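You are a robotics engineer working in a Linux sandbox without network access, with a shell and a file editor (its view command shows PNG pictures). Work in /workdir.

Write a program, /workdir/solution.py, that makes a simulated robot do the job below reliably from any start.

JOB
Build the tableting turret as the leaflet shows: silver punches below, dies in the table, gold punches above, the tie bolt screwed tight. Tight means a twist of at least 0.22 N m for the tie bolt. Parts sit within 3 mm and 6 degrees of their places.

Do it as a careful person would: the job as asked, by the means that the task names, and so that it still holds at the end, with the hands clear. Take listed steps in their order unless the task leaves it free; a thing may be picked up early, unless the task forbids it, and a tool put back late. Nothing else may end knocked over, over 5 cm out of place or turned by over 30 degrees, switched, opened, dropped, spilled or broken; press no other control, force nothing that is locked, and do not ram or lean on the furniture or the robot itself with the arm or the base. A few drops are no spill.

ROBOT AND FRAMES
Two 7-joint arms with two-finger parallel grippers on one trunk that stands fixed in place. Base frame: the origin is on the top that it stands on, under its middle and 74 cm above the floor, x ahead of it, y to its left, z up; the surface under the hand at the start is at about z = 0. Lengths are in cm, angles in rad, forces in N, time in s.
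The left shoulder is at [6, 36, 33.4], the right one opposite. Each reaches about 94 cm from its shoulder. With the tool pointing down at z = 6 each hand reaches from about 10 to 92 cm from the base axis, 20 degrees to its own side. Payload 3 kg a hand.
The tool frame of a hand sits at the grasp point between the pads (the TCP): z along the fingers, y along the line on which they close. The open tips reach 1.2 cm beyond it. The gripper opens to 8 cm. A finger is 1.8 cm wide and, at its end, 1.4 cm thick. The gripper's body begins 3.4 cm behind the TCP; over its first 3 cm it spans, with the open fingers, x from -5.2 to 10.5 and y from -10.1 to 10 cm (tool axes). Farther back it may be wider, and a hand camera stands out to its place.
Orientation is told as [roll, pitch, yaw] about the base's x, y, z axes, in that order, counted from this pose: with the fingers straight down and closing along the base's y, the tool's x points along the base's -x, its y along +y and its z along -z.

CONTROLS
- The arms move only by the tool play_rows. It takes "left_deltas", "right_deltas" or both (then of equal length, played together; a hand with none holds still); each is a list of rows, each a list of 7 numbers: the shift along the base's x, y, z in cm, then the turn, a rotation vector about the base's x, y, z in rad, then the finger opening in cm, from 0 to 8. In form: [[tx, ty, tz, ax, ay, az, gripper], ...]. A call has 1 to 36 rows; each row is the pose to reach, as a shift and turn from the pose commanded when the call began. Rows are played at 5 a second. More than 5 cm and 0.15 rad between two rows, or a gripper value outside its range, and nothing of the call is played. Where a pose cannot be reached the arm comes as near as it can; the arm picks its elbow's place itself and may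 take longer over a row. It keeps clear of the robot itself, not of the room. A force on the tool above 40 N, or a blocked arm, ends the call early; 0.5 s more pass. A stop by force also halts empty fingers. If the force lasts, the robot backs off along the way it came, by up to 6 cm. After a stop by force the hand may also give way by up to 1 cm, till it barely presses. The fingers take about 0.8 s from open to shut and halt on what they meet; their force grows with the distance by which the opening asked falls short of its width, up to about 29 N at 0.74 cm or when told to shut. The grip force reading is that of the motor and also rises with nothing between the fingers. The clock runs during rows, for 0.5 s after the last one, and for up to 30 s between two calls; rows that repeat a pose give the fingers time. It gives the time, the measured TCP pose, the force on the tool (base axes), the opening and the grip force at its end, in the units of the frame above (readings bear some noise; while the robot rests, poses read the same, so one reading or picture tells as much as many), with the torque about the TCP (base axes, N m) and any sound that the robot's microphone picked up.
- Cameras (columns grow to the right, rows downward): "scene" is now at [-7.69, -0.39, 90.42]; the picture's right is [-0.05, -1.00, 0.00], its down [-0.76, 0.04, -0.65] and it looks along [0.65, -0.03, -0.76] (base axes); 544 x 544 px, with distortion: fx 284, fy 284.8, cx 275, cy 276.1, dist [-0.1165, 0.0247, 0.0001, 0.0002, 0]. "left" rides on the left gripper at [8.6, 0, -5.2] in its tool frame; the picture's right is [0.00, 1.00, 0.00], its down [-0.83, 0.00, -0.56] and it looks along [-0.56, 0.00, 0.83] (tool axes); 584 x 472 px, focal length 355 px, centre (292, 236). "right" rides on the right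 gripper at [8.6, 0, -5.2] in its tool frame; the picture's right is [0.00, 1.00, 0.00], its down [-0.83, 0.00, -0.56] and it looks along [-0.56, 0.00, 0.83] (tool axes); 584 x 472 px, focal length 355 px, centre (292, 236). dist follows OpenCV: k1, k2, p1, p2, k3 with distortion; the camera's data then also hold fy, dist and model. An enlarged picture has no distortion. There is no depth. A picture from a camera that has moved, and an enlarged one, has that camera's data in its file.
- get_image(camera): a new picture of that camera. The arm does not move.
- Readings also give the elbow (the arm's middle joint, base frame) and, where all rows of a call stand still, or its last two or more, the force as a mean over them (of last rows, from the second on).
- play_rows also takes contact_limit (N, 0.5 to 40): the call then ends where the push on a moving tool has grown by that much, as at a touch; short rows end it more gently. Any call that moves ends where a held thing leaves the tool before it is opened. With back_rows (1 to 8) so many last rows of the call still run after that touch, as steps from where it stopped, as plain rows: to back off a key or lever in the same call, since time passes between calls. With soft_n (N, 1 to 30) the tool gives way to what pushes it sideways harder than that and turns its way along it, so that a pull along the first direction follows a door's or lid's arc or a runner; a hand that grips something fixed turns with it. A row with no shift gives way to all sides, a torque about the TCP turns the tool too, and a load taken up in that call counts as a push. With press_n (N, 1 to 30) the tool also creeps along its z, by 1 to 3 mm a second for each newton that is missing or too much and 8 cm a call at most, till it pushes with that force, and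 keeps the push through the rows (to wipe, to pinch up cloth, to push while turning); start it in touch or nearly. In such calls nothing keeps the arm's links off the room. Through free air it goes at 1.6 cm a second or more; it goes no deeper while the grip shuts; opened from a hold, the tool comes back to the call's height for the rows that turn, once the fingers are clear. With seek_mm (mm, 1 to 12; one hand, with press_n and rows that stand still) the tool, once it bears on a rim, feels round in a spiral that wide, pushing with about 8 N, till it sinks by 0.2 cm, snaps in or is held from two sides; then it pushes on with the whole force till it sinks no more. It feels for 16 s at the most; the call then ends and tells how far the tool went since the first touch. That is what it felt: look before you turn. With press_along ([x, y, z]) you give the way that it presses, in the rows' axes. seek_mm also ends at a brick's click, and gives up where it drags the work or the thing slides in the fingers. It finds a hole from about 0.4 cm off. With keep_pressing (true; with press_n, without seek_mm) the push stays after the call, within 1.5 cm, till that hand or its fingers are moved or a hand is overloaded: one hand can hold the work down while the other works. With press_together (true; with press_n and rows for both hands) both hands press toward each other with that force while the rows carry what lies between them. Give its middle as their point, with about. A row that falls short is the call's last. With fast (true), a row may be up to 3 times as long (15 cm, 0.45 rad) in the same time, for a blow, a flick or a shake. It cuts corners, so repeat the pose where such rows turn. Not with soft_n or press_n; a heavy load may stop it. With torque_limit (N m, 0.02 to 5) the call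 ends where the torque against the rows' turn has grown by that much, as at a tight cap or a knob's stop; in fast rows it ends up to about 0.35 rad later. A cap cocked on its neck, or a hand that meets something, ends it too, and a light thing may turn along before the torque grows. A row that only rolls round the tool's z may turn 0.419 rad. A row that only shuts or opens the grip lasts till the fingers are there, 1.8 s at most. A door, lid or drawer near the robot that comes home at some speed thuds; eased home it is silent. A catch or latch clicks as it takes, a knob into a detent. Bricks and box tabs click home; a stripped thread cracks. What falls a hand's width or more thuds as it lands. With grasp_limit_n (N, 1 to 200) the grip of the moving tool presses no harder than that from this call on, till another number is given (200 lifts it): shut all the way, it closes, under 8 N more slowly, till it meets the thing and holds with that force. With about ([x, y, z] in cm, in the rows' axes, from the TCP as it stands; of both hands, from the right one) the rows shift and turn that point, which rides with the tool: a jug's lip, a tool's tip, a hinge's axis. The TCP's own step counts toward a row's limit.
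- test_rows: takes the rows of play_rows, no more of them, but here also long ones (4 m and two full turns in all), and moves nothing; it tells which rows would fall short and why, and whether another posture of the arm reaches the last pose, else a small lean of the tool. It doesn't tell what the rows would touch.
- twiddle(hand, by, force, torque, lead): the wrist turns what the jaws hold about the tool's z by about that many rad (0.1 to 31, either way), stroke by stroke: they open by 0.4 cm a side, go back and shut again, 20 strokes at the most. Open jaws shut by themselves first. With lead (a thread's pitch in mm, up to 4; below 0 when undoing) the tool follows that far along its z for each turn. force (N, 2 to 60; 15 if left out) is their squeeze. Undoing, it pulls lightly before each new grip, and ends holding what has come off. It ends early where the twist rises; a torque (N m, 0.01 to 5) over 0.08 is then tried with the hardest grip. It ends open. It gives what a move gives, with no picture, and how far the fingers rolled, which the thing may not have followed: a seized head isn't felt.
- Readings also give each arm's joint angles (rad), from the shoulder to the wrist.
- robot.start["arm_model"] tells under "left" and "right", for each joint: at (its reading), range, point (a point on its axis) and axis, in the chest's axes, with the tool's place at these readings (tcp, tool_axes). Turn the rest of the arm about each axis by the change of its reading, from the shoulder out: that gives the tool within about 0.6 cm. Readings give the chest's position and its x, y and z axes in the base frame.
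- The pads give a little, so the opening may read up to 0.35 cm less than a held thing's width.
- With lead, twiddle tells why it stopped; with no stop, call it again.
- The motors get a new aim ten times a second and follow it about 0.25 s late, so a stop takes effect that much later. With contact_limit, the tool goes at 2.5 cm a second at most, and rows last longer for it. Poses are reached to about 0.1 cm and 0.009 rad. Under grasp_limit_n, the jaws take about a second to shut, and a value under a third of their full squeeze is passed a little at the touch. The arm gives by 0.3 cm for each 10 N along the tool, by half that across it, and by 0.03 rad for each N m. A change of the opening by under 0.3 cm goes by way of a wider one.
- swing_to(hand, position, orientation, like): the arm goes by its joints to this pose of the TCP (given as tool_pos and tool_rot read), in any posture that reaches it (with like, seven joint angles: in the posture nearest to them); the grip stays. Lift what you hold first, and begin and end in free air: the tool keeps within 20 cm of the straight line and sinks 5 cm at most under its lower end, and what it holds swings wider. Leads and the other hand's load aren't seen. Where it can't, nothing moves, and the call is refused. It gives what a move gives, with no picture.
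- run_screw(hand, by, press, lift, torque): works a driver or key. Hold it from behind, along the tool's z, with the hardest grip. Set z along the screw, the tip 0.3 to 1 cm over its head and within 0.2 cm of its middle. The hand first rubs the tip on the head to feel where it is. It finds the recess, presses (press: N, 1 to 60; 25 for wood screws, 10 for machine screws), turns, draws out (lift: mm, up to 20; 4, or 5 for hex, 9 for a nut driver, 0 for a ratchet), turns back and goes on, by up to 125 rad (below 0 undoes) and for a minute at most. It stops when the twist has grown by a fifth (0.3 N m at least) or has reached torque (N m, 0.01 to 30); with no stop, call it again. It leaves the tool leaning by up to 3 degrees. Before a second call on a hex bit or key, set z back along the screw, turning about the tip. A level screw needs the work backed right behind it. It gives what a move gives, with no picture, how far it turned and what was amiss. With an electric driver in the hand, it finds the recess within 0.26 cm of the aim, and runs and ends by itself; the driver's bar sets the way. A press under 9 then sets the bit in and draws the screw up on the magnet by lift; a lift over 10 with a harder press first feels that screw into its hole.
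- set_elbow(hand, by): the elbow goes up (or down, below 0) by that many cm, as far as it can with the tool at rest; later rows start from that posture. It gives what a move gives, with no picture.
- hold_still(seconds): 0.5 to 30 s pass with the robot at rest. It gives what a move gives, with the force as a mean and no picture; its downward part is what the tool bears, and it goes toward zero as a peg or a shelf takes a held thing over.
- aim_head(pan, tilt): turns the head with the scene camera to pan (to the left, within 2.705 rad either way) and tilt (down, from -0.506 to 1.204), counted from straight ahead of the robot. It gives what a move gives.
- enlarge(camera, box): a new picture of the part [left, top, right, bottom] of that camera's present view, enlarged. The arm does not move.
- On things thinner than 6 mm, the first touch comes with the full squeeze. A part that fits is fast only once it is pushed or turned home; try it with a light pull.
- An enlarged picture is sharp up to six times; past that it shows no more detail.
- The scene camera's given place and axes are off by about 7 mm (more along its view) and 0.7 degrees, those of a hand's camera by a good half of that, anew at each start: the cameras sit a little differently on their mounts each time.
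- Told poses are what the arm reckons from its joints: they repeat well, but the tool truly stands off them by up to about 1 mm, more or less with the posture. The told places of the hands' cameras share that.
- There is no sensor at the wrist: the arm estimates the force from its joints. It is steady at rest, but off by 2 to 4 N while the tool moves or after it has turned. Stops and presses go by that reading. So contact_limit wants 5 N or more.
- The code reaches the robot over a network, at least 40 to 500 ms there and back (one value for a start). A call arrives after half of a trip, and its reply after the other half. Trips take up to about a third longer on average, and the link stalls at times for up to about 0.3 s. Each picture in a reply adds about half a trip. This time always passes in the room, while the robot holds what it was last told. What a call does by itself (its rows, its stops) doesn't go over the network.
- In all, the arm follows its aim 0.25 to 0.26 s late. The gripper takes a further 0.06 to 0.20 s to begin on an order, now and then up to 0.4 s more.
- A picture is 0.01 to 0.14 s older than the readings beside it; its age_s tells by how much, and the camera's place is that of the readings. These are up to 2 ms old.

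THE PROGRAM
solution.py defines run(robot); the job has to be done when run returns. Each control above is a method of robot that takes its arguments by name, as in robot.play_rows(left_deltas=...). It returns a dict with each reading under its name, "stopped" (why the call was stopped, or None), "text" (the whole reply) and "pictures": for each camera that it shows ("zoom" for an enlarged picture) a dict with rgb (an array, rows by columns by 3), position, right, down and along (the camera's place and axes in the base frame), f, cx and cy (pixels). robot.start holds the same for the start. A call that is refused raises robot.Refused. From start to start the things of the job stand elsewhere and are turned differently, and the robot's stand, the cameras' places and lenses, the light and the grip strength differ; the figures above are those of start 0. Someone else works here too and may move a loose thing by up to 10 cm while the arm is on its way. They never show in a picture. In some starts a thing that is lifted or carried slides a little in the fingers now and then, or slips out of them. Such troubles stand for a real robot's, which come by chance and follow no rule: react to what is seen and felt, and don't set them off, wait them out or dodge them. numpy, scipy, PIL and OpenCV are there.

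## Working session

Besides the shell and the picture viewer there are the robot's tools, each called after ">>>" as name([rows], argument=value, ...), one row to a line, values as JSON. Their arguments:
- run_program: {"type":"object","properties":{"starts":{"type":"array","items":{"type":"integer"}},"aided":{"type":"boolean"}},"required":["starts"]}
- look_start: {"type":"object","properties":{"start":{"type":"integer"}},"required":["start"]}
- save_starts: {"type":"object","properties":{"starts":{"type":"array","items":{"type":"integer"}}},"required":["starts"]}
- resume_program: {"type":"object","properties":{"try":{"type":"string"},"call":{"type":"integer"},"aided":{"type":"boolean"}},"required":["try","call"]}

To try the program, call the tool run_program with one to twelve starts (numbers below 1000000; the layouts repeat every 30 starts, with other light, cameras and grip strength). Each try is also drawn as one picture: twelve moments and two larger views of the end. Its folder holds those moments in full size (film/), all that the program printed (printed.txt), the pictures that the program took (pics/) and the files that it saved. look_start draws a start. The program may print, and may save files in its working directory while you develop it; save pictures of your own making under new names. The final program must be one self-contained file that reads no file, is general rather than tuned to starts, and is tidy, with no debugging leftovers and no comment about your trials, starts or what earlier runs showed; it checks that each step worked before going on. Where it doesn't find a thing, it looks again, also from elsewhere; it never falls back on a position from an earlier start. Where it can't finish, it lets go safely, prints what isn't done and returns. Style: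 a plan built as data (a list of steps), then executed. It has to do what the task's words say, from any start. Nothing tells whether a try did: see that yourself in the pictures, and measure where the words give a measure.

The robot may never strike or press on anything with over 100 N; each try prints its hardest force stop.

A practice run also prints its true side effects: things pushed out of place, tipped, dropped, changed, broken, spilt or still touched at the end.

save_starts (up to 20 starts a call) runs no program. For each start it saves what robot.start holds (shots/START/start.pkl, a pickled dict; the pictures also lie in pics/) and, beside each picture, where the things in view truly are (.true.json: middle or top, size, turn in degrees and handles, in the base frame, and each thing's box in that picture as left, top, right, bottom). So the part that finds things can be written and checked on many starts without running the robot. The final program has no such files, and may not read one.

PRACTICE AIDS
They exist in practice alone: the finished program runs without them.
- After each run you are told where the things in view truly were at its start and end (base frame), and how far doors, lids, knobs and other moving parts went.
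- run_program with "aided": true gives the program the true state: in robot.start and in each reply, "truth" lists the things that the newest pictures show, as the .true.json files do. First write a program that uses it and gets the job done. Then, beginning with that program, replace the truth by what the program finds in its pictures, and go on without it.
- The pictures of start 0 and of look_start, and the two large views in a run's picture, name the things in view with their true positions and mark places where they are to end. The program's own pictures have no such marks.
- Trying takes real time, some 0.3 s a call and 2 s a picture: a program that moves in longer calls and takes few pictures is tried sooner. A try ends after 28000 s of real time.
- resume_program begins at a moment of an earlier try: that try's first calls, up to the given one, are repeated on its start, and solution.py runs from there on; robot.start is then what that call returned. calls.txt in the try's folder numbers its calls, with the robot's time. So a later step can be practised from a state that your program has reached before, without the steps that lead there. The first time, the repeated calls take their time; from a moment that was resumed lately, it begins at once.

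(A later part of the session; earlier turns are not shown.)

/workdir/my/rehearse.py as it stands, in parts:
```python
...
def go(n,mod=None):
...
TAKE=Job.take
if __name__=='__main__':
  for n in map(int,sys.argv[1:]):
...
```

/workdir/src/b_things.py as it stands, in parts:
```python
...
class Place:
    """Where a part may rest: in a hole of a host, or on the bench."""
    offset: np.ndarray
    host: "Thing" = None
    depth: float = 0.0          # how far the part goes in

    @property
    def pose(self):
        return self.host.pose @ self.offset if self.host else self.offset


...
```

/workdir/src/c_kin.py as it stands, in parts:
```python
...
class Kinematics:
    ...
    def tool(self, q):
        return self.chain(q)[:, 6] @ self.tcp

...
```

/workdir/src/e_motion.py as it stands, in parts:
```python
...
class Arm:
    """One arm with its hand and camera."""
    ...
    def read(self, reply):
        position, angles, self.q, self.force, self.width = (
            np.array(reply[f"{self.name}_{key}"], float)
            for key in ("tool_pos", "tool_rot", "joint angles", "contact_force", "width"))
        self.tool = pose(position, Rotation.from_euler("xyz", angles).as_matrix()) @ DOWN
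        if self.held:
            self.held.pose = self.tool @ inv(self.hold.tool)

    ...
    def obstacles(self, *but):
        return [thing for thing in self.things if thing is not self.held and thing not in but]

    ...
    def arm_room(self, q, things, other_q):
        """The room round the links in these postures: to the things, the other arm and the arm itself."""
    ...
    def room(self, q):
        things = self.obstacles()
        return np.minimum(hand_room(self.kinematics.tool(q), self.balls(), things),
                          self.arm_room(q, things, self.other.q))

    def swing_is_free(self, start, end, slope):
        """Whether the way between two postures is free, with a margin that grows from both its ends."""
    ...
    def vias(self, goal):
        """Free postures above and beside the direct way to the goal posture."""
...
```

```bash
cd /workdir && cat > my/t11.py <<'EOF'
__name__='x';exec(open('/workdir/my/rehearse.py').read())
real=Arm.route
def route(s,goal):
    r=real(s,goal)
    if r is None:
        E=np.array([s.q,goal]);print(s.name,E.round(2),s.kinematics.tool(E)[:,:3,3].round(1),'room',s.room(E),s.arm_room(E,s.obstacles(),s.other.q),'other',s.other.tool[:3,3],s.other.parked)
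        V=s.vias(goal);print(len(V),[sum(s.swing_is_free(e,v,.12) for v in V) for e in E])
        raise SystemExit
    return r
Arm.route=route
OUT=open('/dev/null','w')
for n in map(int,sys.argv[1:]):
    try: go(n)
    except SystemExit: pass
EOF
export OMP_NUM_THREADS=1 OPENBLAS_NUM_THREADS=1; python my/t11.py 0 3 & python -m cProfile -o /tmp/prof my/t11.py 1; wait; python -c "
import pstats;pstats.Stats('/tmp/prof').sort_stats('cumtime').print_stats(22)" | cut -c1-130 | tail -24
```

```text
    449/1    0.043    0.000    0.646    0.646 {built-in method builtins.exec}
        1    0.000    0.000    0.646    0.646 my/t11.py:1(<module>)
    559/8    0.004    0.000    0.598    0.075 <frozen importlib._bootstrap>:1349(_find_and_load)
    558/8    0.003    0.000    0.598    0.075 <frozen importlib._bootstrap>:1304(_find_and_load_unlocked)
    535/8    0.002    0.000    0.596    0.075 <frozen importlib._bootstrap>:911(_load_unlocked)
    431/8    0.001    0.000    0.596    0.075 <frozen importlib._bootstrap_external>:1017(exec_module)
  1323/15    0.002    0.000    0.595    0.040 <frozen importlib._bootstrap>:480(_call_with_frames_removed)
   442/40    0.001    0.000    0.535    0.013 <frozen importlib._bootstrap>:1398(_handle_fromlist)
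   489/53    0.001    0.000    0.457    0.009 {built-in method builtins.__import__}
    27/25    0.000    0.000    0.430    0.017 <frozen importlib._bootstrap>:1383(_gcd_import)
6564/4338    0.003    0.000    0.414    0.000 {built-in method builtins.hasattr}

Traceback (most recent call last):
  File "/workdir/my/t11.py", line 1, in <module>
    __name__='x';exec(open('/workdir/my/rehearse.py').read())
                 ~~~~^^^^^^^^^^^^^^^^^^^^^^^^^^^^^^^^^^^^^^^^
  File "<string>", line 2, in <module>
  File "<string>", line 2, in <module>
  File "<string>", line 184, in <module>
AttributeError: 'NoneType' object has no attribute '__dict__'. Did you mean: '__dir__'?
Traceback (most recent call last):
  File "my/t11.py", line 1, in <module>
    __name__='x';exec(open('/workdir/my/rehearse.py').read())
                 ~~~~^^^^^^^^^^^^^^^^^^^^^^^^^^^^^^^^^^^^^^^^
  File "<string>", line 2, in <module>
  File "<string>", line 2, in <module>
  File "<string>", line 184, in <module>
AttributeError: 'NoneType' object has no attribute '__dict__'. Did you mean: '__dir__'?
```

```bash
cd /workdir && sed -i 's/    host: "Thing" = None/    host: object = None         # the turret base or a rack/' src/b_things.py && sed -i "s/^if __name__=='__main__':/if sys.argv[0].endswith('rehearse.py'):/" my/rehearse.py && sed -i "s/^__name__='x';//" my/t11.py
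export OMP_NUM_THREADS=1 OPENBLAS_NUM_THREADS=1; python my/t11.py 0 3 2>&1 | tail & python my/t11.py 1 2>&1 | tail; wait
```

```text
left [[ 0.31 -0.06  0.12  2.2   0.01  1.    0.42]
 [-0.28  1.25  1.22  1.28 -1.18  1.09  0.1 ]] [[53.2 14.6 31.1]
 [76.7  1.8 17.8]] room [2.5        0.40490618] [2.5        0.40490618] other [ 39.99787103 -51.99952175  44.99999995] True
44 [44, 0]
right [[ 0.08 -0.28  0.07  2.44  0.02  0.98  0.14]
 [-0.28  1.33  1.16  1.18 -1.26  0.78  0.16]] [[ 50.1 -29.   31. ]
 [ 83.2  -3.2  17.2]] room [2.5        0.78423098] [2.5        0.78423098] other [40.00156215 51.99900517 44.99999994] True
44 [44, 0]
right [[-0.44 -0.58 -0.    2.33 -0.    1.39 -0.44]
 [ 0.8   1.17  0.77  1.07 -0.52  1.27 -2.  ]] [[ 40.  -52.   45. ]
 [ 26.8  35.1   9.8]] room [1.84241495 0.02671722] [1.84241495 0.02671722] other [40.00014    52.00137225 44.99999995] True
46 [46, 0]
```

```bash
cd /workdir; wc -l src/*.py my/*.py; cat src/a_head.py src/b_things.py src/c_kin.py
```

```text
    78 src/a_head.py
   186 src/b_things.py
   108 src/c_kin.py
   295 src/d_vision.py
   233 src/e_motion.py
   106 src/f_grasp.py
   240 src/g_scene.py
   330 src/h_job.py
     7 my/dev.py
   104 my/e1.py
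    21 my/e2.py
   104 my/e3.py
    78 my/e4.py
     8 my/e5.py
     5 my/ed.py
    65 my/geo.py
    13 my/k.py
    19 my/load.py
     6 my/mkres.py
    26 my/mock.py
    14 my/mont.py
    39 my/rehearse.py
    15 my/replay.py
     1 my/res.py
    30 my/spy.py
    19 my/survey.py
    14 my/t1.py
    12 my/t10.py
    14 my/t11.py
    24 my/t2.py
    19 my/t3.py
    32 my/t4.py
    12 my/t5.py
    21 my/t6.py
    14 my/t7.py
    15 my/t8.py
     5 my/t9.py
    45 my/xlib.py
  2377 total
"""Builds the tableting turret: lower punches, die table, dies, guide, tie bolt, upper punches.

Lengths are in cm and angles in rad. A pose is a 4 x 4 matrix in the base frame. A part's own
frame stands at the middle of its underside, with z up as it sits in the finished turret.
"""
from contextlib import suppress
from dataclasses import dataclass, replace

import cv2
import numpy as np
from scipy import fft, ndimage
from scipy.sparse import csgraph
from scipy.spatial.transform import Rotation

X, Y, Z = np.eye(3)
QUARTER = np.pi / 2
BENCH = np.array([[-5.0, -56.0], [104.0, 56.0]])        # the part of the bench that the hands can reach


class Trouble(Exception):
    """A step did not work out and may be tried again."""


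# ---------------------------------------------------------------- poses

def unit(v):
    return v / np.maximum(np.linalg.norm(v, axis=-1, keepdims=True), 1e-12)


def pose(position=(0, 0, 0), axes=np.eye(3)):
    T = np.eye(4)
    T[:3, :3], T[:3, 3] = axes, position
    return T


def turn(rotvec):
    return pose(axes=Rotation.from_rotvec(rotvec).as_matrix())


def shifts(way, first, last, step):
    return np.array([pose(length * way) for length in np.arange(first, last + 1e-6, step)])


def rotvec(T):
    return Rotation.from_matrix(T[:3, :3]).as_rotvec()


def apply(T, points):
    """Points (n x 3) carried by one pose or by a stack of poses."""
    return np.asarray(points, float) @ np.swapaxes(T[..., :3, :3], -1, -2) + T[..., None, :3, 3]


def heading(T):
    return np.arctan2(T[1, 0], T[0, 0])


def roll_pitch_yaw(T):
    level = turn(-heading(T) * Z) @ T
    return [float(a) for a in (np.arctan2(-level[1, 2], level[1, 1]), np.arctan2(-level[2, 0], level[0, 0]), heading(T))]


def lean(T):
    return np.arccos(np.clip(T[2, 2], -1, 1))


def wrap(angle, period=2 * np.pi):
    return (angle + period / 2) % period - period / 2


def around(count):
    return np.arange(count) * 2 * np.pi / count


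inv = np.linalg.inv
norm = np.linalg.norm
DOWN = pose(axes=np.diag([-1.0, 1.0, -1.0]))


# ---------------------------------------------------------------- the things of the job

PITCH_RADIUS = 3.8          # the four stations stand on this circle
RACK_PITCH = 5.5
PUNCH_LENGTH = 13.34
SLOT_FLOOR, TRAY_FLOOR = 0.8, 0.4
STATIONS = [PITCH_RADIUS * np.array([np.cos(a), np.sin(a), 0]) for a in around(4)]


@dataclass(eq=False)
class Kind:
    """The shape of a thing, and the edges by which it is found."""
    name: str
    face: float                 # height of the face that shows best from above
    period: float = 0.0         # turn about z after which it looks the same; 0 if it is round
    stack: tuple = ()           # round sections: radius, bottom, top
    boxes: tuple = ()           # square sections: pose, half sizes
    rings: tuple = ()           # round edges: x, y, z, radius
    corners: tuple = ()         # a closed run of straight edges
    sides: tuple = ()           # round sections whose outline shows
    hue: str = "grey"
    grid: float = 0.14          # cell size for searching

    def __post_init__(self):
        points, ways = [np.empty((0, 3))], [np.empty((0, 3))]
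        for x, y, z, radius in self.rings:
            a = around(int(20 + 10 * radius))
            points.append(np.c_[x + radius * np.cos(a), y + radius * np.sin(a), z + 0 * a])
            ways.append(np.c_[-np.sin(a), np.cos(a), 0 * a])
        for a, b in zip(self.corners, np.roll(self.corners, -1, axis=0)):
            points.append(np.linspace(a, b, int(norm(b - a) * 2.5))[1:-1])
            ways.append(unit(b - a) + 0 * points[-1])
        self.points, self.ways = np.vstack(points), np.vstack(ways)
        self.height = self.stack[-1][2] if self.stack else self.face
        self.radius = max([r for r, _, _ in self.stack] + [norm(T[:3, 3]) + norm(half) for T, half in self.boxes])
        self.size = np.hypot(self.radius, self.height / 2)
        self.balls = np.array([ball for section in self.stack for ball in fill(*section)]).reshape(-1, 4)


def fill(radius, bottom, top):
    """Balls (x, y, z, radius) that stand for a round section."""
    r = min(radius, (top - bottom) / 2)
    return [((radius - r) * np.cos(a), (radius - r) * np.sin(a), z, r)
            for z in np.linspace(bottom + r, top - r, int(np.ceil((top - bottom - 2 * r) / 1.3 + 0.99)))
            for a in around(1 if r == radius else int(4 + 2 * radius))]


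def stations(z, radius):
    return tuple((x, y, z, radius) for x, y, _ in STATIONS)


def block(name, length, width, height, floor=None, **more):
    """A square block; given the height of a floor, a tray with a rim."""
    half = np.array([length, width, height]) / 2
    corners = [(x * half[0], y * half[1], height) for x, y in ((1, 1), (-1, 1), (-1, -1), (1, -1))]
    boxes = [(pose(), np.r_[half[:2], floor or height])]
    for way in (X, -X, Y, -Y) if floor else ():
        boxes.append((pose((half - 0.2) * way + half * Z), np.where(way, 0.2, half)))
    return Kind(name, height, boxes=tuple(boxes), corners=corners, grid=0.3, **more)


BASE = Kind("turret base", 3.6, QUARTER, grid=0.2,
            stack=((7.5, 0, 1.2), (5.8, 1.2, 3.6), (1.5, 3.6, 12.44), (1.2, 12.44, 13.14)),
            rings=((0, 0, 1.2, 7.37), (0, 0, 3.6, 5.75), (0, 0, 12.44, 1.5), (0, 0, 13.14, 0.54))
            + stations(3.6, 1.42))
TABLE = Kind("die table", 3.0, QUARTER, grid=0.2,
             stack=((5.8, 0, 3.0), (1.5, 3.0, 7.0), (1.2, 7.0, 7.7)),
             rings=((0, 0, 3.0, 5.75), (0, 0, 7.0, 1.46), (0, 0, 7.65, 0.49)) + stations(3.0, 1.6))
GUIDE = Kind("punch guide", 2.2, QUARTER, hue="blue", grid=0.2,
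             stack=((5.4, 0, 2.2), (1.5, 2.2, 4.4)),
             rings=((0, 0, 2.2, 5.36), (0, 0, 4.4, 1.46), (0, 0, 4.35, 0.48)) + stations(2.15, 1.05))
LOWER = Kind("lower punch", PUNCH_LENGTH,
             stack=((1.25, 0, 0.7), (0.95, 0.7, 10.4), (0.55, 10.4, PUNCH_LENGTH)),
             rings=((0, 0, PUNCH_LENGTH - 0.05, 0.5),),
             sides=((0.96, 1.2, 9.8), (0.55, 11.0, 13.2)))
UPPER = Kind("upper punch", PUNCH_LENGTH, hue="gold",
             stack=((0.55, 0, 2.6), (0.95, 2.6, 12.6), (1.25, 12.6, PUNCH_LENGTH)),
             rings=((0, 0, PUNCH_LENGTH - 0.08, 1.2),),
             sides=((0.96, 3.4, 12.1), (0.55, 0.2, 2.0)))
DIE = Kind("ring die", 2.22, grid=0.12,
           stack=((1.51, 0, 2.22),), rings=((0, 0, 2.22, 1.46), (0, 0, 2.22, 0.57)), sides=((1.51, 0.2, 2.0),))
BOLT = Kind("tie bolt", 13.7, grid=0.18,
            stack=((0.4, 0, 11.25), (1.08, 11.25, 11.9), (1.8, 11.9, 13.7)),
            rings=((0, 0, 13.65, 1.72), (0, 0, 11.95, 1.72), (0, 0, 11.25, 1.05), (0, 0, 11.2, 0.4), (0, 0, 0, 0.3)),
            sides=((0.37, 0.2, 11.2), (1.75, 12.0, 13.6)))
PLATES, RODS = (BASE, TABLE, GUIDE), (LOWER, UPPER, BOLT)
LOWER_SLOTS = (np.arange(4) - 1.5) * RACK_PITCH
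UPPER_SLOTS = (np.arange(4) - 2) * RACK_PITCH
LOWER_RACK = block("lower punch block", 22.4, 6.5, 3.0, period=np.pi,
                   rings=tuple((x, 0, 3.0, 1.42) for x in LOWER_SLOTS))
UPPER_RACK = block("upper punch block", 27.8, 6.5, 5.35, period=2 * np.pi, hue="grey or gold",
                   rings=tuple((x, 0, 5.35, 1.08) for x in UPPER_SLOTS) + ((2 * RACK_PITCH, 0, 5.35, 0.52),))
TRAY = block("tray", 14.0, 13.0, 1.0, TRAY_FLOOR, period=np.pi, hue="blue")
LEAFLET = Kind("leaflet", 0.0, 2 * np.pi, grid=0.5,
               corners=((-21, 0, 0), (21, 0, 0), (21, 15, 26.4), (-21, 15, 26.4)),
               boxes=((pose((0, 9.24, 12.21)) @ turn(1.054 * X), np.array([21, 15.2, 2])),))
BEHIND_LEAFLET = Kind("what the leaflet hides", 0.0, boxes=((pose((0, 27, 13)), np.array([24, 11, 13])),))
UNSEEN = Kind("what has not been seen yet", 0.0, boxes=((pose((62, 0, -20)), np.array([46, 56, 20])),))
POLE = Kind("head pole", 0.0, stack=((5.2, 0, 5),),
            boxes=((pose((-4, 0, 7)), np.array([9.5, 3.8, 3])),
                   (pose((-5, 0, 50)) @ turn(-0.056 * Y), np.array([3.4, 3.4, 48]))))
PEDESTAL = Kind("arm pedestal", 0.0, stack=((10.2, 0, 14), (9, 14, 39)),
                boxes=((pose((-5, 0, 0)), np.array([9, 11, 3])), (pose((-6, 0, 5)), np.array([8, 10, 5]))))


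@dataclass(eq=False)
class Place:
    """Where a part may rest: in a hole of a host, or on the bench."""
    offset: np.ndarray
    host: object = None         # the turret base or a rack
    depth: float = 0.0          # how far the part goes in

    @property
    def pose(self):
        return self.host.pose @ self.offset if self.host else self.offset


@dataclass(eq=False)
class Thing:
    kind: Kind
    pose: np.ndarray
    place: Place = None         # the hole that it sits in
    support: float = 0.0        # how well the last pictures bore it out, up to 1

    @property
    def host(self):
        return self.place and self.place.host

    @property
    def middle(self):
        return apply(self.pose, [self.kind.height / 2 * Z])[0]

    @property
    def upright(self):
        return lean(self.pose) < 0.25

    def edges(self, eye):
        """Points on the edges and outline that may show from the eye, and the edges' directions."""
        points, ways = [self.kind.points], [self.kind.ways]
        to_eye = apply(inv(self.pose), [eye])[0] * [1, 1, 0]
        for radius, bottom, top in self.kind.sides:
            share = radius / max(norm(to_eye), 1e-6)
            if share < 0.5:
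                heights = np.linspace(bottom, top, int(4 + 4 * (top - bottom)))[:, None] * Z
                for side in np.array([-1, 1]) * np.sqrt(1 - share ** 2):
                    points.append(heights + radius * (share * unit(to_eye) + side * np.cross(Z, unit(to_eye))))
                    ways.append(Z + 0 * heights)
        return apply(self.pose, np.vstack(points)), np.vstack(ways) @ self.pose[:3, :3].T

    def hides(self, points, eye, grow):
        """Which points lie behind this thing, grown by so much, as seen from the eye."""
        back = inv(self.pose)
        hidden = np.zeros(len(points), bool)
        start = apply(back, points)
        way = apply(back, [eye]) - start + 1e-9
        a, b = (way[:, :2] ** 2).sum(1), (start[:, :2] * way[:, :2]).sum(1)
        for radius, bottom, top in self.kind.stack:
            root = np.sqrt(np.maximum(0, b * b - a * ((start[:, :2] ** 2).sum(1) - (radius + grow) ** 2)))
            ends = (np.array([[bottom - grow], [top + grow]]) - start[:, 2]) / way[:, 2]
            leaves = np.minimum((-b + root) / a, ends.max(0)).clip(None, 1)
            hidden |= np.maximum((-b - root) / a, ends.min(0)).clip(0) < leaves
        for place, half in self.kind.boxes:
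            start = apply(inv(place) @ back, points)
            way = apply(inv(place) @ back, [eye]) - start + 1e-9
            ends = (np.array([-half - grow, half + grow])[:, None] - start) / way
            hidden |= ends.min(0).max(1).clip(0) < ends.max(0).min(1).clip(None, 1)
        return hidden

    def distance(self, points):
        """Signed distance of points from the thing's surface."""
        local = apply(inv(self.pose), points)
        away = np.hypot(local[..., 0], local[..., 1])
        outs = [np.stack([away - r, np.abs(local[..., 2] - (a + b) / 2) - (b - a) / 2], -1)
                for r, a, b in self.kind.stack]
        outs += [np.abs(apply(inv(place), local)) - half for place, half in self.kind.boxes]
        return np.min([norm(out.clip(0), axis=-1) + out.max(-1).clip(None, 0) for out in outs], axis=0)


def lying(kind):
    """The pose in which a rod or a die rests on its side, its middle over the origin."""
    rims = np.array([(radius, z) for radius, bottom, top in kind.stack for z in (bottom, top)])
    slopes = np.linspace(-0.2, 0.2, 401)[:, None]
    heights = (rims[:, 0] * np.cos(slopes) - (rims[:, 1] - kind.height / 2) * np.sin(slopes)).max(1)
    return pose(heights.min() * Z) @ turn((QUARTER - slopes[heights.argmin(), 0]) * Y) @ pose(-kind.height / 2 * Z)


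# ---------------------------------------------------------------- the arm's geometry

# Balls (link, x, y, z, radius) that fill the right arm at zero joint angles, from its shoulder.
ARM_BALLS = np.array([
    (0, 0, -7, 0, 6), (0, 0, -3, -7, 6), (0, 0, 0, -14, 5.7),
    (1, 0, 7, 0, 6), (1, 0, 3, 7, 6), (1, 0, 0, 13, 5.8), (1, 0, 0, 17.5, 5.7),
    (2, 0, 0, 22, 5.7), (2, 3.5, 2.5, 27, 6.2), (2, 8.25, 6, 31.6, 5.5), (2, 8.25, 2, 31.6, 5.7),
    (3, 8.25, -6, 31.6, 5.5), (3, 8.25, -2, 31.6, 5.7), (3, 3.5, -2.5, 36.5, 6.2), (3, 0, 0, 42, 5.7),
    (4, 0, 0, 46.5, 5.7), (4, 0, 2.5, 51, 5.2), (4, 0, 6.5, 56, 4), (4, 0, 8, 61, 4),
    (4, 0, 8.5, 66, 4.4), (4, 0, 8, 70, 5), (4, 0, 4, 70, 5),
    (5, 0, 0, 70, 5), (5, -4.5, 0, 69, 5.5), (5, -8.8, 0, 66.2, 4.8), (5, -8.8, 0, 71, 4.8)])
OUTER = 6                   # the balls from this one on stand clear of the arm's own pedestal

# Balls (x, y, z, radius) in the tool frame: the gripper's body, its camera and the flange.
HAND_BALLS = np.array(
    [(x, y, -4.4, 1.0) for x in (-1.3, 0, 1.3) for y in np.linspace(-9.2, 9.2, 15)]
    + [(x, y, -7.2, 2.2) for x in (-1.0, 1.0) for y in np.linspace(-8.2, 8.2, 8)]
    + [(0, y, -9.6, 2.8) for y in (-7.4, -4, 4, 7.4)]
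    + [(x, y, z, 1.0) for x, z in ((7.6, -5.8), (9.6, -4.8), (8.8, -7.8), (10.8, -6.6)) for y in (-1.4, 1.4)]
    + [(5, 0, -9, 1.5), (7.5, 0, -8.5, 1.5), (-4, 0, -7, 1.3), (-4.5, 0, -9.5, 1.6)]
    + [(0, 0, -11.5, 4.6), (0, 0, -15.5, 4.7), (-6.2, 0, -12.8, 2.8)])


def finger_balls(opening):
    """Balls that fill both fingers at this opening."""
    one = ([(x, y, z, 0.35) for x in (-0.55, 0.55) for y in (0.35, 1.05) for z in (0.85, 0.1, -0.65)]
           + [(x, y, z, 0.6) for x in (-0.45, 0.45) for y, z in ((1.4, -1.6), (2.0, -2.7))])
    return np.array([(x, side * (y + opening / 2), z, r) for x, y, z, r in one for side in (-1, 1)])


class Kinematics:
    """Forward and inverse kinematics of one arm, for many postures at once."""

    def __init__(self, model, chest):
        self.at = np.array(model["at"])
        self.low, self.high = np.array(model["range"]).T + [[0.05], [-0.05]]
        self.low[3], self.high[3] = 0.56, 2.94  # the elbow neither flips nor folds shut
        self.axis = unit(np.array(model["axis"]))
        self.point = np.array(model["point"]) + chest
        self.shoulder = self.point[0]
        self.side = np.sign(self.shoulder[1])
        axes = Rotation.from_matrix(np.array(model["tool_axes"]).T).as_matrix()
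        self.tcp = pose(np.array(model["tcp"]) + chest, axes)
        self.skew = np.cross(np.eye(3), self.axis[:, None])
        self.link = ARM_BALLS[:, 0].astype(int)
        upright = ARM_BALLS[:, 1:4] * [1, -self.side, 1] + self.shoulder
        self.centres = apply(inv(self.chain(np.zeros((1, 7)))[0, self.link]), upright[:, None])

    def chain(self, q):
        """How each link has moved since the model's readings: postures x 7 x 4 x 4."""
        angle = (q - self.at)[..., None, None]
        R = np.eye(3) + np.sin(angle) * self.skew + (1 - np.cos(angle)) * (self.skew @ self.skew)
        T = np.zeros(R.shape[:2] + (4, 4))
        T[..., :3, :3], T[..., 3, 3] = R, 1
        T[..., :3, 3] = self.point - (R @ self.point[..., None])[..., 0]
        for i in range(1, 7):
            T[:, i] = T[:, i - 1] @ T[:, i]
        return T

    def tool(self, q):
        return self.chain(q)[:, 6] @ self.tcp

    def balls(self, q):
        return apply(self.chain(q)[:, self.link], self.centres)[:, :, 0]

    def swivel(self, q):
        return np.arcsin(np.clip(-self.side * self.chain(q[None])[0, 3, 2, :3] @ self.axis[3], -1, 1))

    def strain(self, q):
        """A cost for postures near the ends of the joints' ranges."""
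        return (np.exp((self.low - q) / 0.15) + np.exp((q - self.high) / 0.15)).sum(-1) + 0.1 * np.abs(q[..., 4])

    def solve(self, goals, swivel=0.0, like=None):
        """Postures for these tool poses with the elbow swung outward by swivel, and which of them hold."""
        goals = np.asarray(goals).reshape(-1, 4, 4)
        swivel = np.broadcast_to(swivel, len(goals))
        if like is None:
            q = np.tile([0, 0.2, 0, 1.9, 0, 1.0, 0], (len(goals), 1))
            way = goals[:, :3, 3] - 20 * goals[:, :3, 2] - self.shoulder
            q[:, 0] = np.arctan2(way[:, 1], way[:, 0]) * self.axis[0, 2]
        else:
            q = np.array(np.broadcast_to(like, (len(goals), 7)))
        busy = np.arange(len(goals))
        for _ in range(30):
            T = self.chain(q[busy])
            tool = T[:, 6] @ self.tcp
            axes = (T[:, :6, :3, :3] @ self.axis[:6, :, None])[..., 0]
            arms = tool[:, None, :3, 3] - apply(T[:, :6], self.point[:6, None])[:, :, 0]
            miss = np.hstack([(goals[busy, :3, 3] - tool[:, :3, 3]) / 30, goals[busy, :3, 2] - tool[:, :3, 2],
                              (-self.side * np.sin(swivel[busy]) - axes[:, 3, 2])[:, None]])
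            tip = np.cross(axes, axes[:, 3:4])[..., 2:] * (np.arange(6) < 3)[:, None]
            J = np.concatenate([np.cross(axes, arms) / 30, np.cross(axes, tool[:, None, :3, 2]), tip], axis=2)
            step = np.linalg.solve(J @ J.transpose(0, 2, 1) + 3e-4 * np.eye(6), J @ miss[..., None])[..., 0]
            step /= np.maximum(1, np.abs(step).max(axis=1, keepdims=True) / 0.4)
            q[busy, :6] = np.clip(q[busy, :6] + step, self.low[:6], self.high[:6])
            busy = busy[norm(miss, axis=1) > 5e-4]
            if not len(busy):
                break
        T = self.chain(q)
        have, want = (T[:, 6] @ self.tcp)[:, :3, 0], goals[:, :3, 0]
        roll = np.arctan2((np.cross(have, want) * (T[:, 6, :3, :3] @ self.axis[6])).sum(1), (have * want).sum(1))
        middle = (self.low[6] + self.high[6]) / 2
        q[:, 6] = middle + wrap(q[:, 6] + roll - middle)
        ok = (q[:, 6] > self.low[6]) & (q[:, 6] < self.high[6])
        ok[busy] = False
        return q, ok
```

```bash
cd /workdir; cat src/e_motion.py src/f_grasp.py
```

```text
# ---------------------------------------------------------------- moving

HAND_MARGIN, ARM_MARGIN, SWING_MARGIN, OTHER_ARM_MARGIN = 0.3, 1.5, 2.5, 7.0
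SWIVELS = (0.0, 0.35, -0.35, 0.7, -0.7, 1.1)
JOINT_WEIGHTS = np.array([3, 3, 2, 2, 1, 1, 0.5])


def gaps(centres, radii, things):
    """The room round each ball, to the bench and to these things, as far as it matters."""
    radii = np.broadcast_to(radii, centres.shape[:-1])
    room = np.minimum(centres[..., 2] - radii, SWING_MARGIN)
    for thing in things:
        near = norm(centres - thing.middle, axis=-1) - radii < thing.kind.size + SWING_MARGIN
        if near.any():
            room[near] = np.minimum(room[near], thing.distance(centres[near]) - radii[near])
    return room


def hand_balls(opening, load=None, hold=None):
    """Balls in the tool frame for the hand, and for a thing of the kind load that it holds so."""
    balls = [finger_balls(opening), HAND_BALLS + [0, 0, 0, HAND_MARGIN]]
    if load:
        balls.append(np.c_[apply(inv(hold.tool), load.balls[:, :3]), load.balls[:, 3]])
    return np.vstack(balls)


def hand_room(tools, balls, things):
    return gaps(apply(tools, balls[:, :3]), balls[:, 3], things).min(-1)


class Arm:
    """One arm with its hand and camera."""

    def __init__(self, name, robot, things):
        self.name, self.robot, self.things = name, robot, things
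        self.kinematics = Kinematics(robot.start["arm_model"][name], robot.start["chest position"])
        self.side = self.kinematics.side
        self.other = None
        self.held, self.hold = None, None       # the thing in the hand, and how it is held
        self.read(robot.start)
        self.aim, self.opening = self.tool, 8.0
        self.lens = Lens(robot.start["pictures"][name], self.tool)
        self.parking = self.kinematics.solve([pose((40, 52 * self.side, 45)) @ DOWN])[0][0]

    def read(self, reply):
        position, angles, self.q, self.force, self.width = (
            np.array(reply[f"{self.name}_{key}"], float)
            for key in ("tool_pos", "tool_rot", "joint angles", "contact_force", "width"))
        self.tool = pose(position, Rotation.from_euler("xyz", angles).as_matrix()) @ DOWN
        if self.held:
            self.held.pose = self.tool @ inv(self.hold.tool)

    def call(self, control, **arguments):
        try:
            reply = getattr(self.robot, control)(**arguments)
        except self.robot.Refused as refusal:
            raise Trouble(f"the {self.name} arm refused: {refusal}") from None
        self.read(reply)
        self.other.read(reply)
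        if self.held and not self.gripping:
            raise Trouble(f"the {self.held.kind.name} slipped out of the {self.name} hand")
        return reply

    @property
    def gripping(self):
        return self.width > min(self.hold.width - 0.5, 0.7 * self.hold.width)

    @property
    def parked(self):
        return norm((self.tool - self.kinematics.tool(self.parking[None])[0])[:3, 3]) < 1

    # -- where there is room

    def obstacles(self, *but):
        return [thing for thing in self.things if thing is not self.held and thing not in but]

    def balls(self):
        return hand_balls(max(self.opening, self.width), self.held and self.held.kind, self.hold)

    def arm_room(self, q, things, other_q):
        """The room round the links in these postures: to the things, the other arm and the arm itself."""
        hand = apply(self.kinematics.tool(q), [(0, 0, 0), (0, 7, -7), (0, -7, -7), (7, 0, -7), (-3, 0, -13)])
        centres = np.concatenate([self.kinematics.balls(q), hand], axis=1)
        radii = np.r_[ARM_BALLS[:, 4], np.full(hand.shape[1], 5.0)]
        room = gaps(centres[:, OUTER:len(ARM_BALLS)], ARM_BALLS[OUTER:, 4] + ARM_MARGIN, things).min(1)
        other = np.r_[self.other.kinematics.balls(other_q[None])[0, ::2],
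                      apply(self.other.kinematics.tool(other_q[None])[0], [(0, 6, -5), (0, -6, -5)])]
        apart = norm(centres[:, OUTER:, None] - other, axis=-1).min(2) - radii[OUTER:] - 6 - OTHER_ARM_MARGIN
        folded = norm(hand[:, :, None] - centres[:, None, :OUTER + 3], axis=-1).min(2) - 11 - 2 * ARM_MARGIN
        return np.minimum(room, np.minimum(apart.min(1), folded.min(1)))

    def rate(self, paths, things):
        """For runs of tool poses (runs x poses x 4 x 4): what each costs the arm, and its postures."""
        count, length = paths.shape[:2]
        costs, postures = np.full(count, np.inf), np.zeros((count, length, 7))
        wrists = paths[..., :3, 3] - 21 * paths[..., :3, 2] - self.kinematics.shoulder
        for swivel in SWIVELS:
            runs = np.flatnonzero((costs > abs(swivel)) & (norm(wrists, axis=-1).max(1) < 81))
            q = np.zeros((len(runs), 0, 7))
            for k in range(length):
                step, ok = self.kinematics.solve(paths[runs, k], swivel, q[:, -1] if k else None)
                if k:
                    ok &= np.abs(step - q[:, -1]).max(1, initial=0) < 0.9
                runs, q = runs[ok], np.concatenate([q, step[:, None]], axis=1)[ok]
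            room = self.arm_room(q.reshape(-1, 7), things, self.other.parking).reshape(-1, length).min(1)
            cost = np.where(room > 0, abs(swivel) + self.kinematics.strain(q).max(1) + tightness(room), np.inf)
            better = cost < costs[runs]
            costs[runs[better]], postures[runs[better]] = cost[better], q[better]
        return costs, postures

    def rate_poses(self, tools):
        """What it costs to bring the empty hand to each of these poses, and the postures."""
        free = hand_room(tools, hand_balls(8), self.things) > 1.5
        costs, postures = np.full(len(tools), np.inf), np.zeros((len(tools), 1, 7))
        costs[free], postures[free] = self.rate(tools[free, None], self.things)
        return costs + self.effort(postures[:, 0]), postures[:, 0]

    def effort(self, postures):
        return 0.08 * norm((postures - self.q) * JOINT_WEIGHTS, axis=-1) + (0 if self.other.parked else 0.3)

    # -- going places

    def room(self, q):
        things = self.obstacles()
        return np.minimum(hand_room(self.kinematics.tool(q), self.balls(), things),
                          self.arm_room(q, things, self.other.q))

    def swing_is_free(self, start, end, slope):
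        """Whether the way between two postures is free, with a margin that grows from both its ends."""
        q = np.linspace(start, end, int(6 + 25 * np.abs(end - start).max()))
        tools = self.kinematics.tool(q)
        ups = tools[:, 2, :3]
        if self.held and norm(ups - unit(np.linspace(ups[0], ups[-1], len(q))), axis=1).max() > 0.4:
            return False
        room = self.room(q)
        gone = np.r_[0, np.cumsum(norm(np.diff(tools[:, :3, 3], axis=0), axis=1))]
        needed = np.minimum(min(room[0], 0) + slope * gone, min(room[-1], 0) + slope * (gone[-1] - gone))
        inside = np.abs(tools[:, 1, 3]).max() < BENCH[1, 1] + (0 if self.held else 12)
        return inside and bool((room >= np.minimum(needed, 8 * slope) - 1e-6).all())

    def vias(self, goal):
        """Free postures above and beside the direct way to the goal posture."""
        shares = np.array([0, 0.25, 0.5, 0.75, 1])[:, None]
        postures = self.q + shares * (goal - self.q)
        tools, found = self.kinematics.tool(postures), []
        for q, tool, up in zip(postures, tools, unit((1 - shares) * tools[0, 2, :3] + shares * tools[-1, 2, :3])):
            level = pose(tool[:3, 3], (turn(np.cross(tool[:3, :3] @ up, Z)) @ tool)[:3, :3])
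            outward = unit((tool[:3, 3] - self.kinematics.shoulder) * [1, 1, 0])
            vias = [pose(rise * Z + out * (0.4 * rise + 3) * outward) @ level
                    for rise in (3, 8, 14, 23, 35) for out in (-1, 0, 1)]
            found.append(self.kinematics.solve(vias, self.kinematics.swivel(q), q))
        found.append(self.kinematics.solve([pose((x, y * self.side, 48)) @ DOWN for x in (35, 58) for y in (5, 36)]))
        vias = np.vstack([q[ok] for q, ok in found])
        return vias[self.room(vias) > 1]

    def route(self, goal):
        """Postures that lead to the goal posture through free air, or None."""
        nodes = np.vstack([self.q, goal, self.vias(goal)])
        for slope in (0.3, 0.12):
            lengths = norm((nodes[:, None] - nodes) * JOINT_WEIGHTS, axis=-1) + 0.5
            free = set()
            while True:
                before = csgraph.dijkstra(lengths, indices=0, return_predecessors=True)[1]
                if before[1] < 0:
                    break
                way = [1]
                while way[0]:
                    way.insert(0, before[way[0]])
                for a, b in set(zip(way, way[1:])) - free:
                    if not self.swing_is_free(nodes[a], nodes[b], slope):
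                        lengths[a, b] = lengths[b, a] = np.inf
                        break
                    free.add((a, b))
                else:
                    return nodes[way[1:]]
        return None

    def swing(self, goal):
        """Goes by the joints to a posture, in as many pieces as keep the tool near its straight way."""
        way = self.kinematics.tool(np.linspace(self.q, goal, 9))
        bow = way[:, :3, 3] - np.linspace(way[0, :3, 3], way[-1, :3, 3], 9)
        if norm(bow, axis=1).max() > 14 or bow[:, 2].min() < -3 or np.abs(goal - self.q).max() > 2.6:
            self.swing((self.q + goal) / 2)
            return self.swing(goal)
        reply = self.call("swing_to", hand=self.name, position=way[-1, :3, 3].tolist(),
                          orientation=roll_pitch_yaw(way[-1] @ DOWN), like=goal.tolist())
        self.arrive(way[-1], reply)
        if reply["stopped"]:
            raise Trouble(f"the {self.name} arm was stopped on its way: {reply['stopped']}")

    def travel(self, goal):
        if np.abs(goal - self.q).max() < 0.005:
            return
        if goal is not self.parking:
            self.other.park()
        way = self.route(goal)
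        if way is None:
            raise Trouble(f"there is no free way for the {self.name} arm")
        for posture in way:
            self.swing(posture)

    def park(self):
        if not self.parked:
            self.travel(self.parking)

    def arrive(self, goal, reply):
        """Notes the pose from which the next rows count, and tells whether the goal was reached."""
        reached = not reply["stopped"] and norm((goal - self.tool)[:3, 3]) < 0.4
        self.aim = goal if reached else self.tool
        return reached

    def line(self, goal, speed=10.0, **options):
        """Moves the tool straight to a pose at so many cm a second, and tells whether it got there."""
        move = np.r_[(goal - self.aim)[:3, 3], rotvec(goal @ inv(self.aim))]
        count = int(np.clip(np.ceil(max(5 * norm(move[:3]) / speed, 10 * norm(move[3:]))), 1, 36))
        rows = [[*(move * k / count).tolist(), self.opening] for k in range(1, count + 1)]
        return self.arrive(goal, self.call("play_rows", **{f"{self.name}_deltas": rows}, **options))

    def stay(self, count, **options):
        return self.call("play_rows", **{f"{self.name}_deltas": [[0.0] * 6 + [self.opening]] * count}, **options)

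    def fingers(self, opening):
        self.opening = float(np.clip(opening, 0, 8))
        self.stay(2)

    def picture(self):
        return Picture(self.robot.get_image(camera=self.name)["pictures"][self.name], self.lens, self.width)


def tightness(room):
    return 0.6 * np.exp(-2 * np.maximum(room, 0))


# ---------------------------------------------------------------- choosing a grasp

SPINS = np.array([turn(angle * Z) for angle in around(24)])
STAND_OFF = 7.0             # from this far back the hand's camera has the grasp point in its middle
HOVER = 3.0                 # a held part waits this far above its hole
PLAY = 1.4                  # the fingers open this much wider than what they close on


@dataclass(eq=False)
class Hold:
    """A way to hold a part."""
    tool: np.ndarray            # the tool's pose in the part's frame
    width: float
    cost: float = 0.0
    short: float = 0.0          # held so, the part has to be let go this far above its seat
    wide: float = 0.0           # the widest section that the fingers pass on their way
    hanging: bool = False       # bears the part only while that hangs straight down

    @property
    def opening(self):
        return max(self.width, self.wide) + PLAY


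def holds(floor, width, degrees, cost=0.0, **more):
    """Holds across a round section, the fingers above the height floor, at these tilts of the tool."""
    return [Hold(pose((floor + 1.2 * np.cos(t) + 0.9 * abs(np.sin(t))) * Z) @ turn(t * Y) @ DOWN,
                 width, cost + 1.3 * abs(t), **more) for t in np.radians(degrees)]


def side_holds(height, width, past, degrees, cost=0.0, **more):
    """Holds from the side at this height, the fingers reaching so far past the part's axis."""
    return [Hold(pose((1.2 * np.sin(t) + np.sign(t) * (0.9 * abs(np.cos(t)) - past), 0, height)) @ turn(t * Y) @ DOWN,
                 width, cost + 0.5 * abs(np.cos(t)), **more) for t in np.radians(degrees)]


TILTS = (0, 15, 30, 45, -15, -30)
HOLDS = {
    BASE: holds(9.6, 3.0, TILTS),
    TABLE: holds(4.3, 3.0, TILTS + (55,)),
    GUIDE: holds(2.4, 3.0, TILTS + (55,)),
    DIE: holds(1.2, 3.0, TILTS, short=1.2) + holds(0.3, 3.0, TILTS + (52,))
    + side_holds(1.7, 3.0, 1.2, (45, 55), 1.0),
    LOWER: holds(11.1, 1.1, TILTS, hanging=True) + side_holds(8.6, 1.9, 0.7, (45, 60, 75, 90, -45, -60), 1.5),
    UPPER: holds(10.1, 1.9, (0,), wide=2.5, hanging=True) + holds(11.8, 2.5, TILTS, 0.3, hanging=True)
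    + side_holds(10.3, 1.9, 0.7, (60, 75, 90, -60, -75), 1.5, wide=2.5, short=2.0),
    BOLT: holds(11.7, 3.5, TILTS) + side_holds(12.8, 3.5, 1.35, (45, 60, 75, 90, 105, 120, -45, -60, -75, -90, -105))
    + side_holds(9.6, 0.8, 1.1, (75, 90, 105, 120, -75, -90, -105, -120), 1.0, short=3.0),
}


def rate_holds(arm, choices, places, lift, things):
    """What it costs to take or leave a part at a place, for each hold and each spin about the part's axis.

    The postures are those before the grasp, at it and with the part lifted.
    """
    tools = np.array([place @ SPINS @ hold.tool for hold, place in zip(choices, places)])
    paths = np.stack([tools @ pose(-back * Z) for back in (STAND_OFF, 4, 2, 0)]
                     + [pose(up * Z) @ tools for up in (lift / 2, lift)], axis=2)
    room = np.array([hand_room(path, hand_balls(hold.opening), things).min(1) for hold, path in zip(choices, paths)])
    costs, postures = np.full(room.shape, np.inf), np.zeros(room.shape + (3, 7))
    costs[room > 0], postures[room > 0] = arm.rate(paths[room > 0][:, (0, 3, 5)], things)
    return costs + tightness(room), postures


def lift_of(thing):
    return thing.place.depth + 1.5 if thing.host else HOVER


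def rate_taking(arm, thing, things):
    choices = HOLDS[thing.kind]
    costs, postures = rate_holds(arm, choices, [thing.pose] * len(choices), lift_of(thing), things)
    return costs + [[np.inf if hold.hanging and not thing.upright else hold.cost] for hold in choices], postures


def can_take(takings):
    return any(np.isfinite(costs).any() for costs, _ in takings.values())


def rate_leaving(arm, choices, place, things):
    shorts = [min(hold.short, place.depth) for hold in choices]
    places = [pose(short * Z) @ place.pose for short in shorts]
    return rate_holds(arm, choices, places, place.depth + HOVER - min(shorts), things)


@dataclass
class Grasp:
    cost: float
    arm: Arm
    hold: Hold
    posture: np.ndarray


def best_grasp(kind, takings, leavings, keyed):
    """The cheapest grasp with which one arm can take a part and leave it; a keyed part fits by quarter turns."""
    misfit = np.where(keyed * (np.subtract.outer(*[np.arange(len(SPINS))] * 2) % (len(SPINS) // 4)), np.inf, 0)
    grasps = []
    for arm, (take, before) in takings.items():
        leave, after = leavings[arm]
        carry = 0.12 * norm((before[:, :, None, 2] - after[:, None, :, 2]) * JOINT_WEIGHTS, axis=-1)
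        costs = take + arm.effort(before[:, :, 0]) + (carry + misfit + leave[:, None]).min(2)
        index, spin = np.unravel_index(costs.argmin(), costs.shape)
        hold = replace(HOLDS[kind][index], tool=SPINS[spin] @ HOLDS[kind][index].tool)
        grasps.append(Grasp(costs[index, spin], arm, hold, before[index, spin, 0]))
    return min(grasps, key=lambda grasp: grasp.cost)
```

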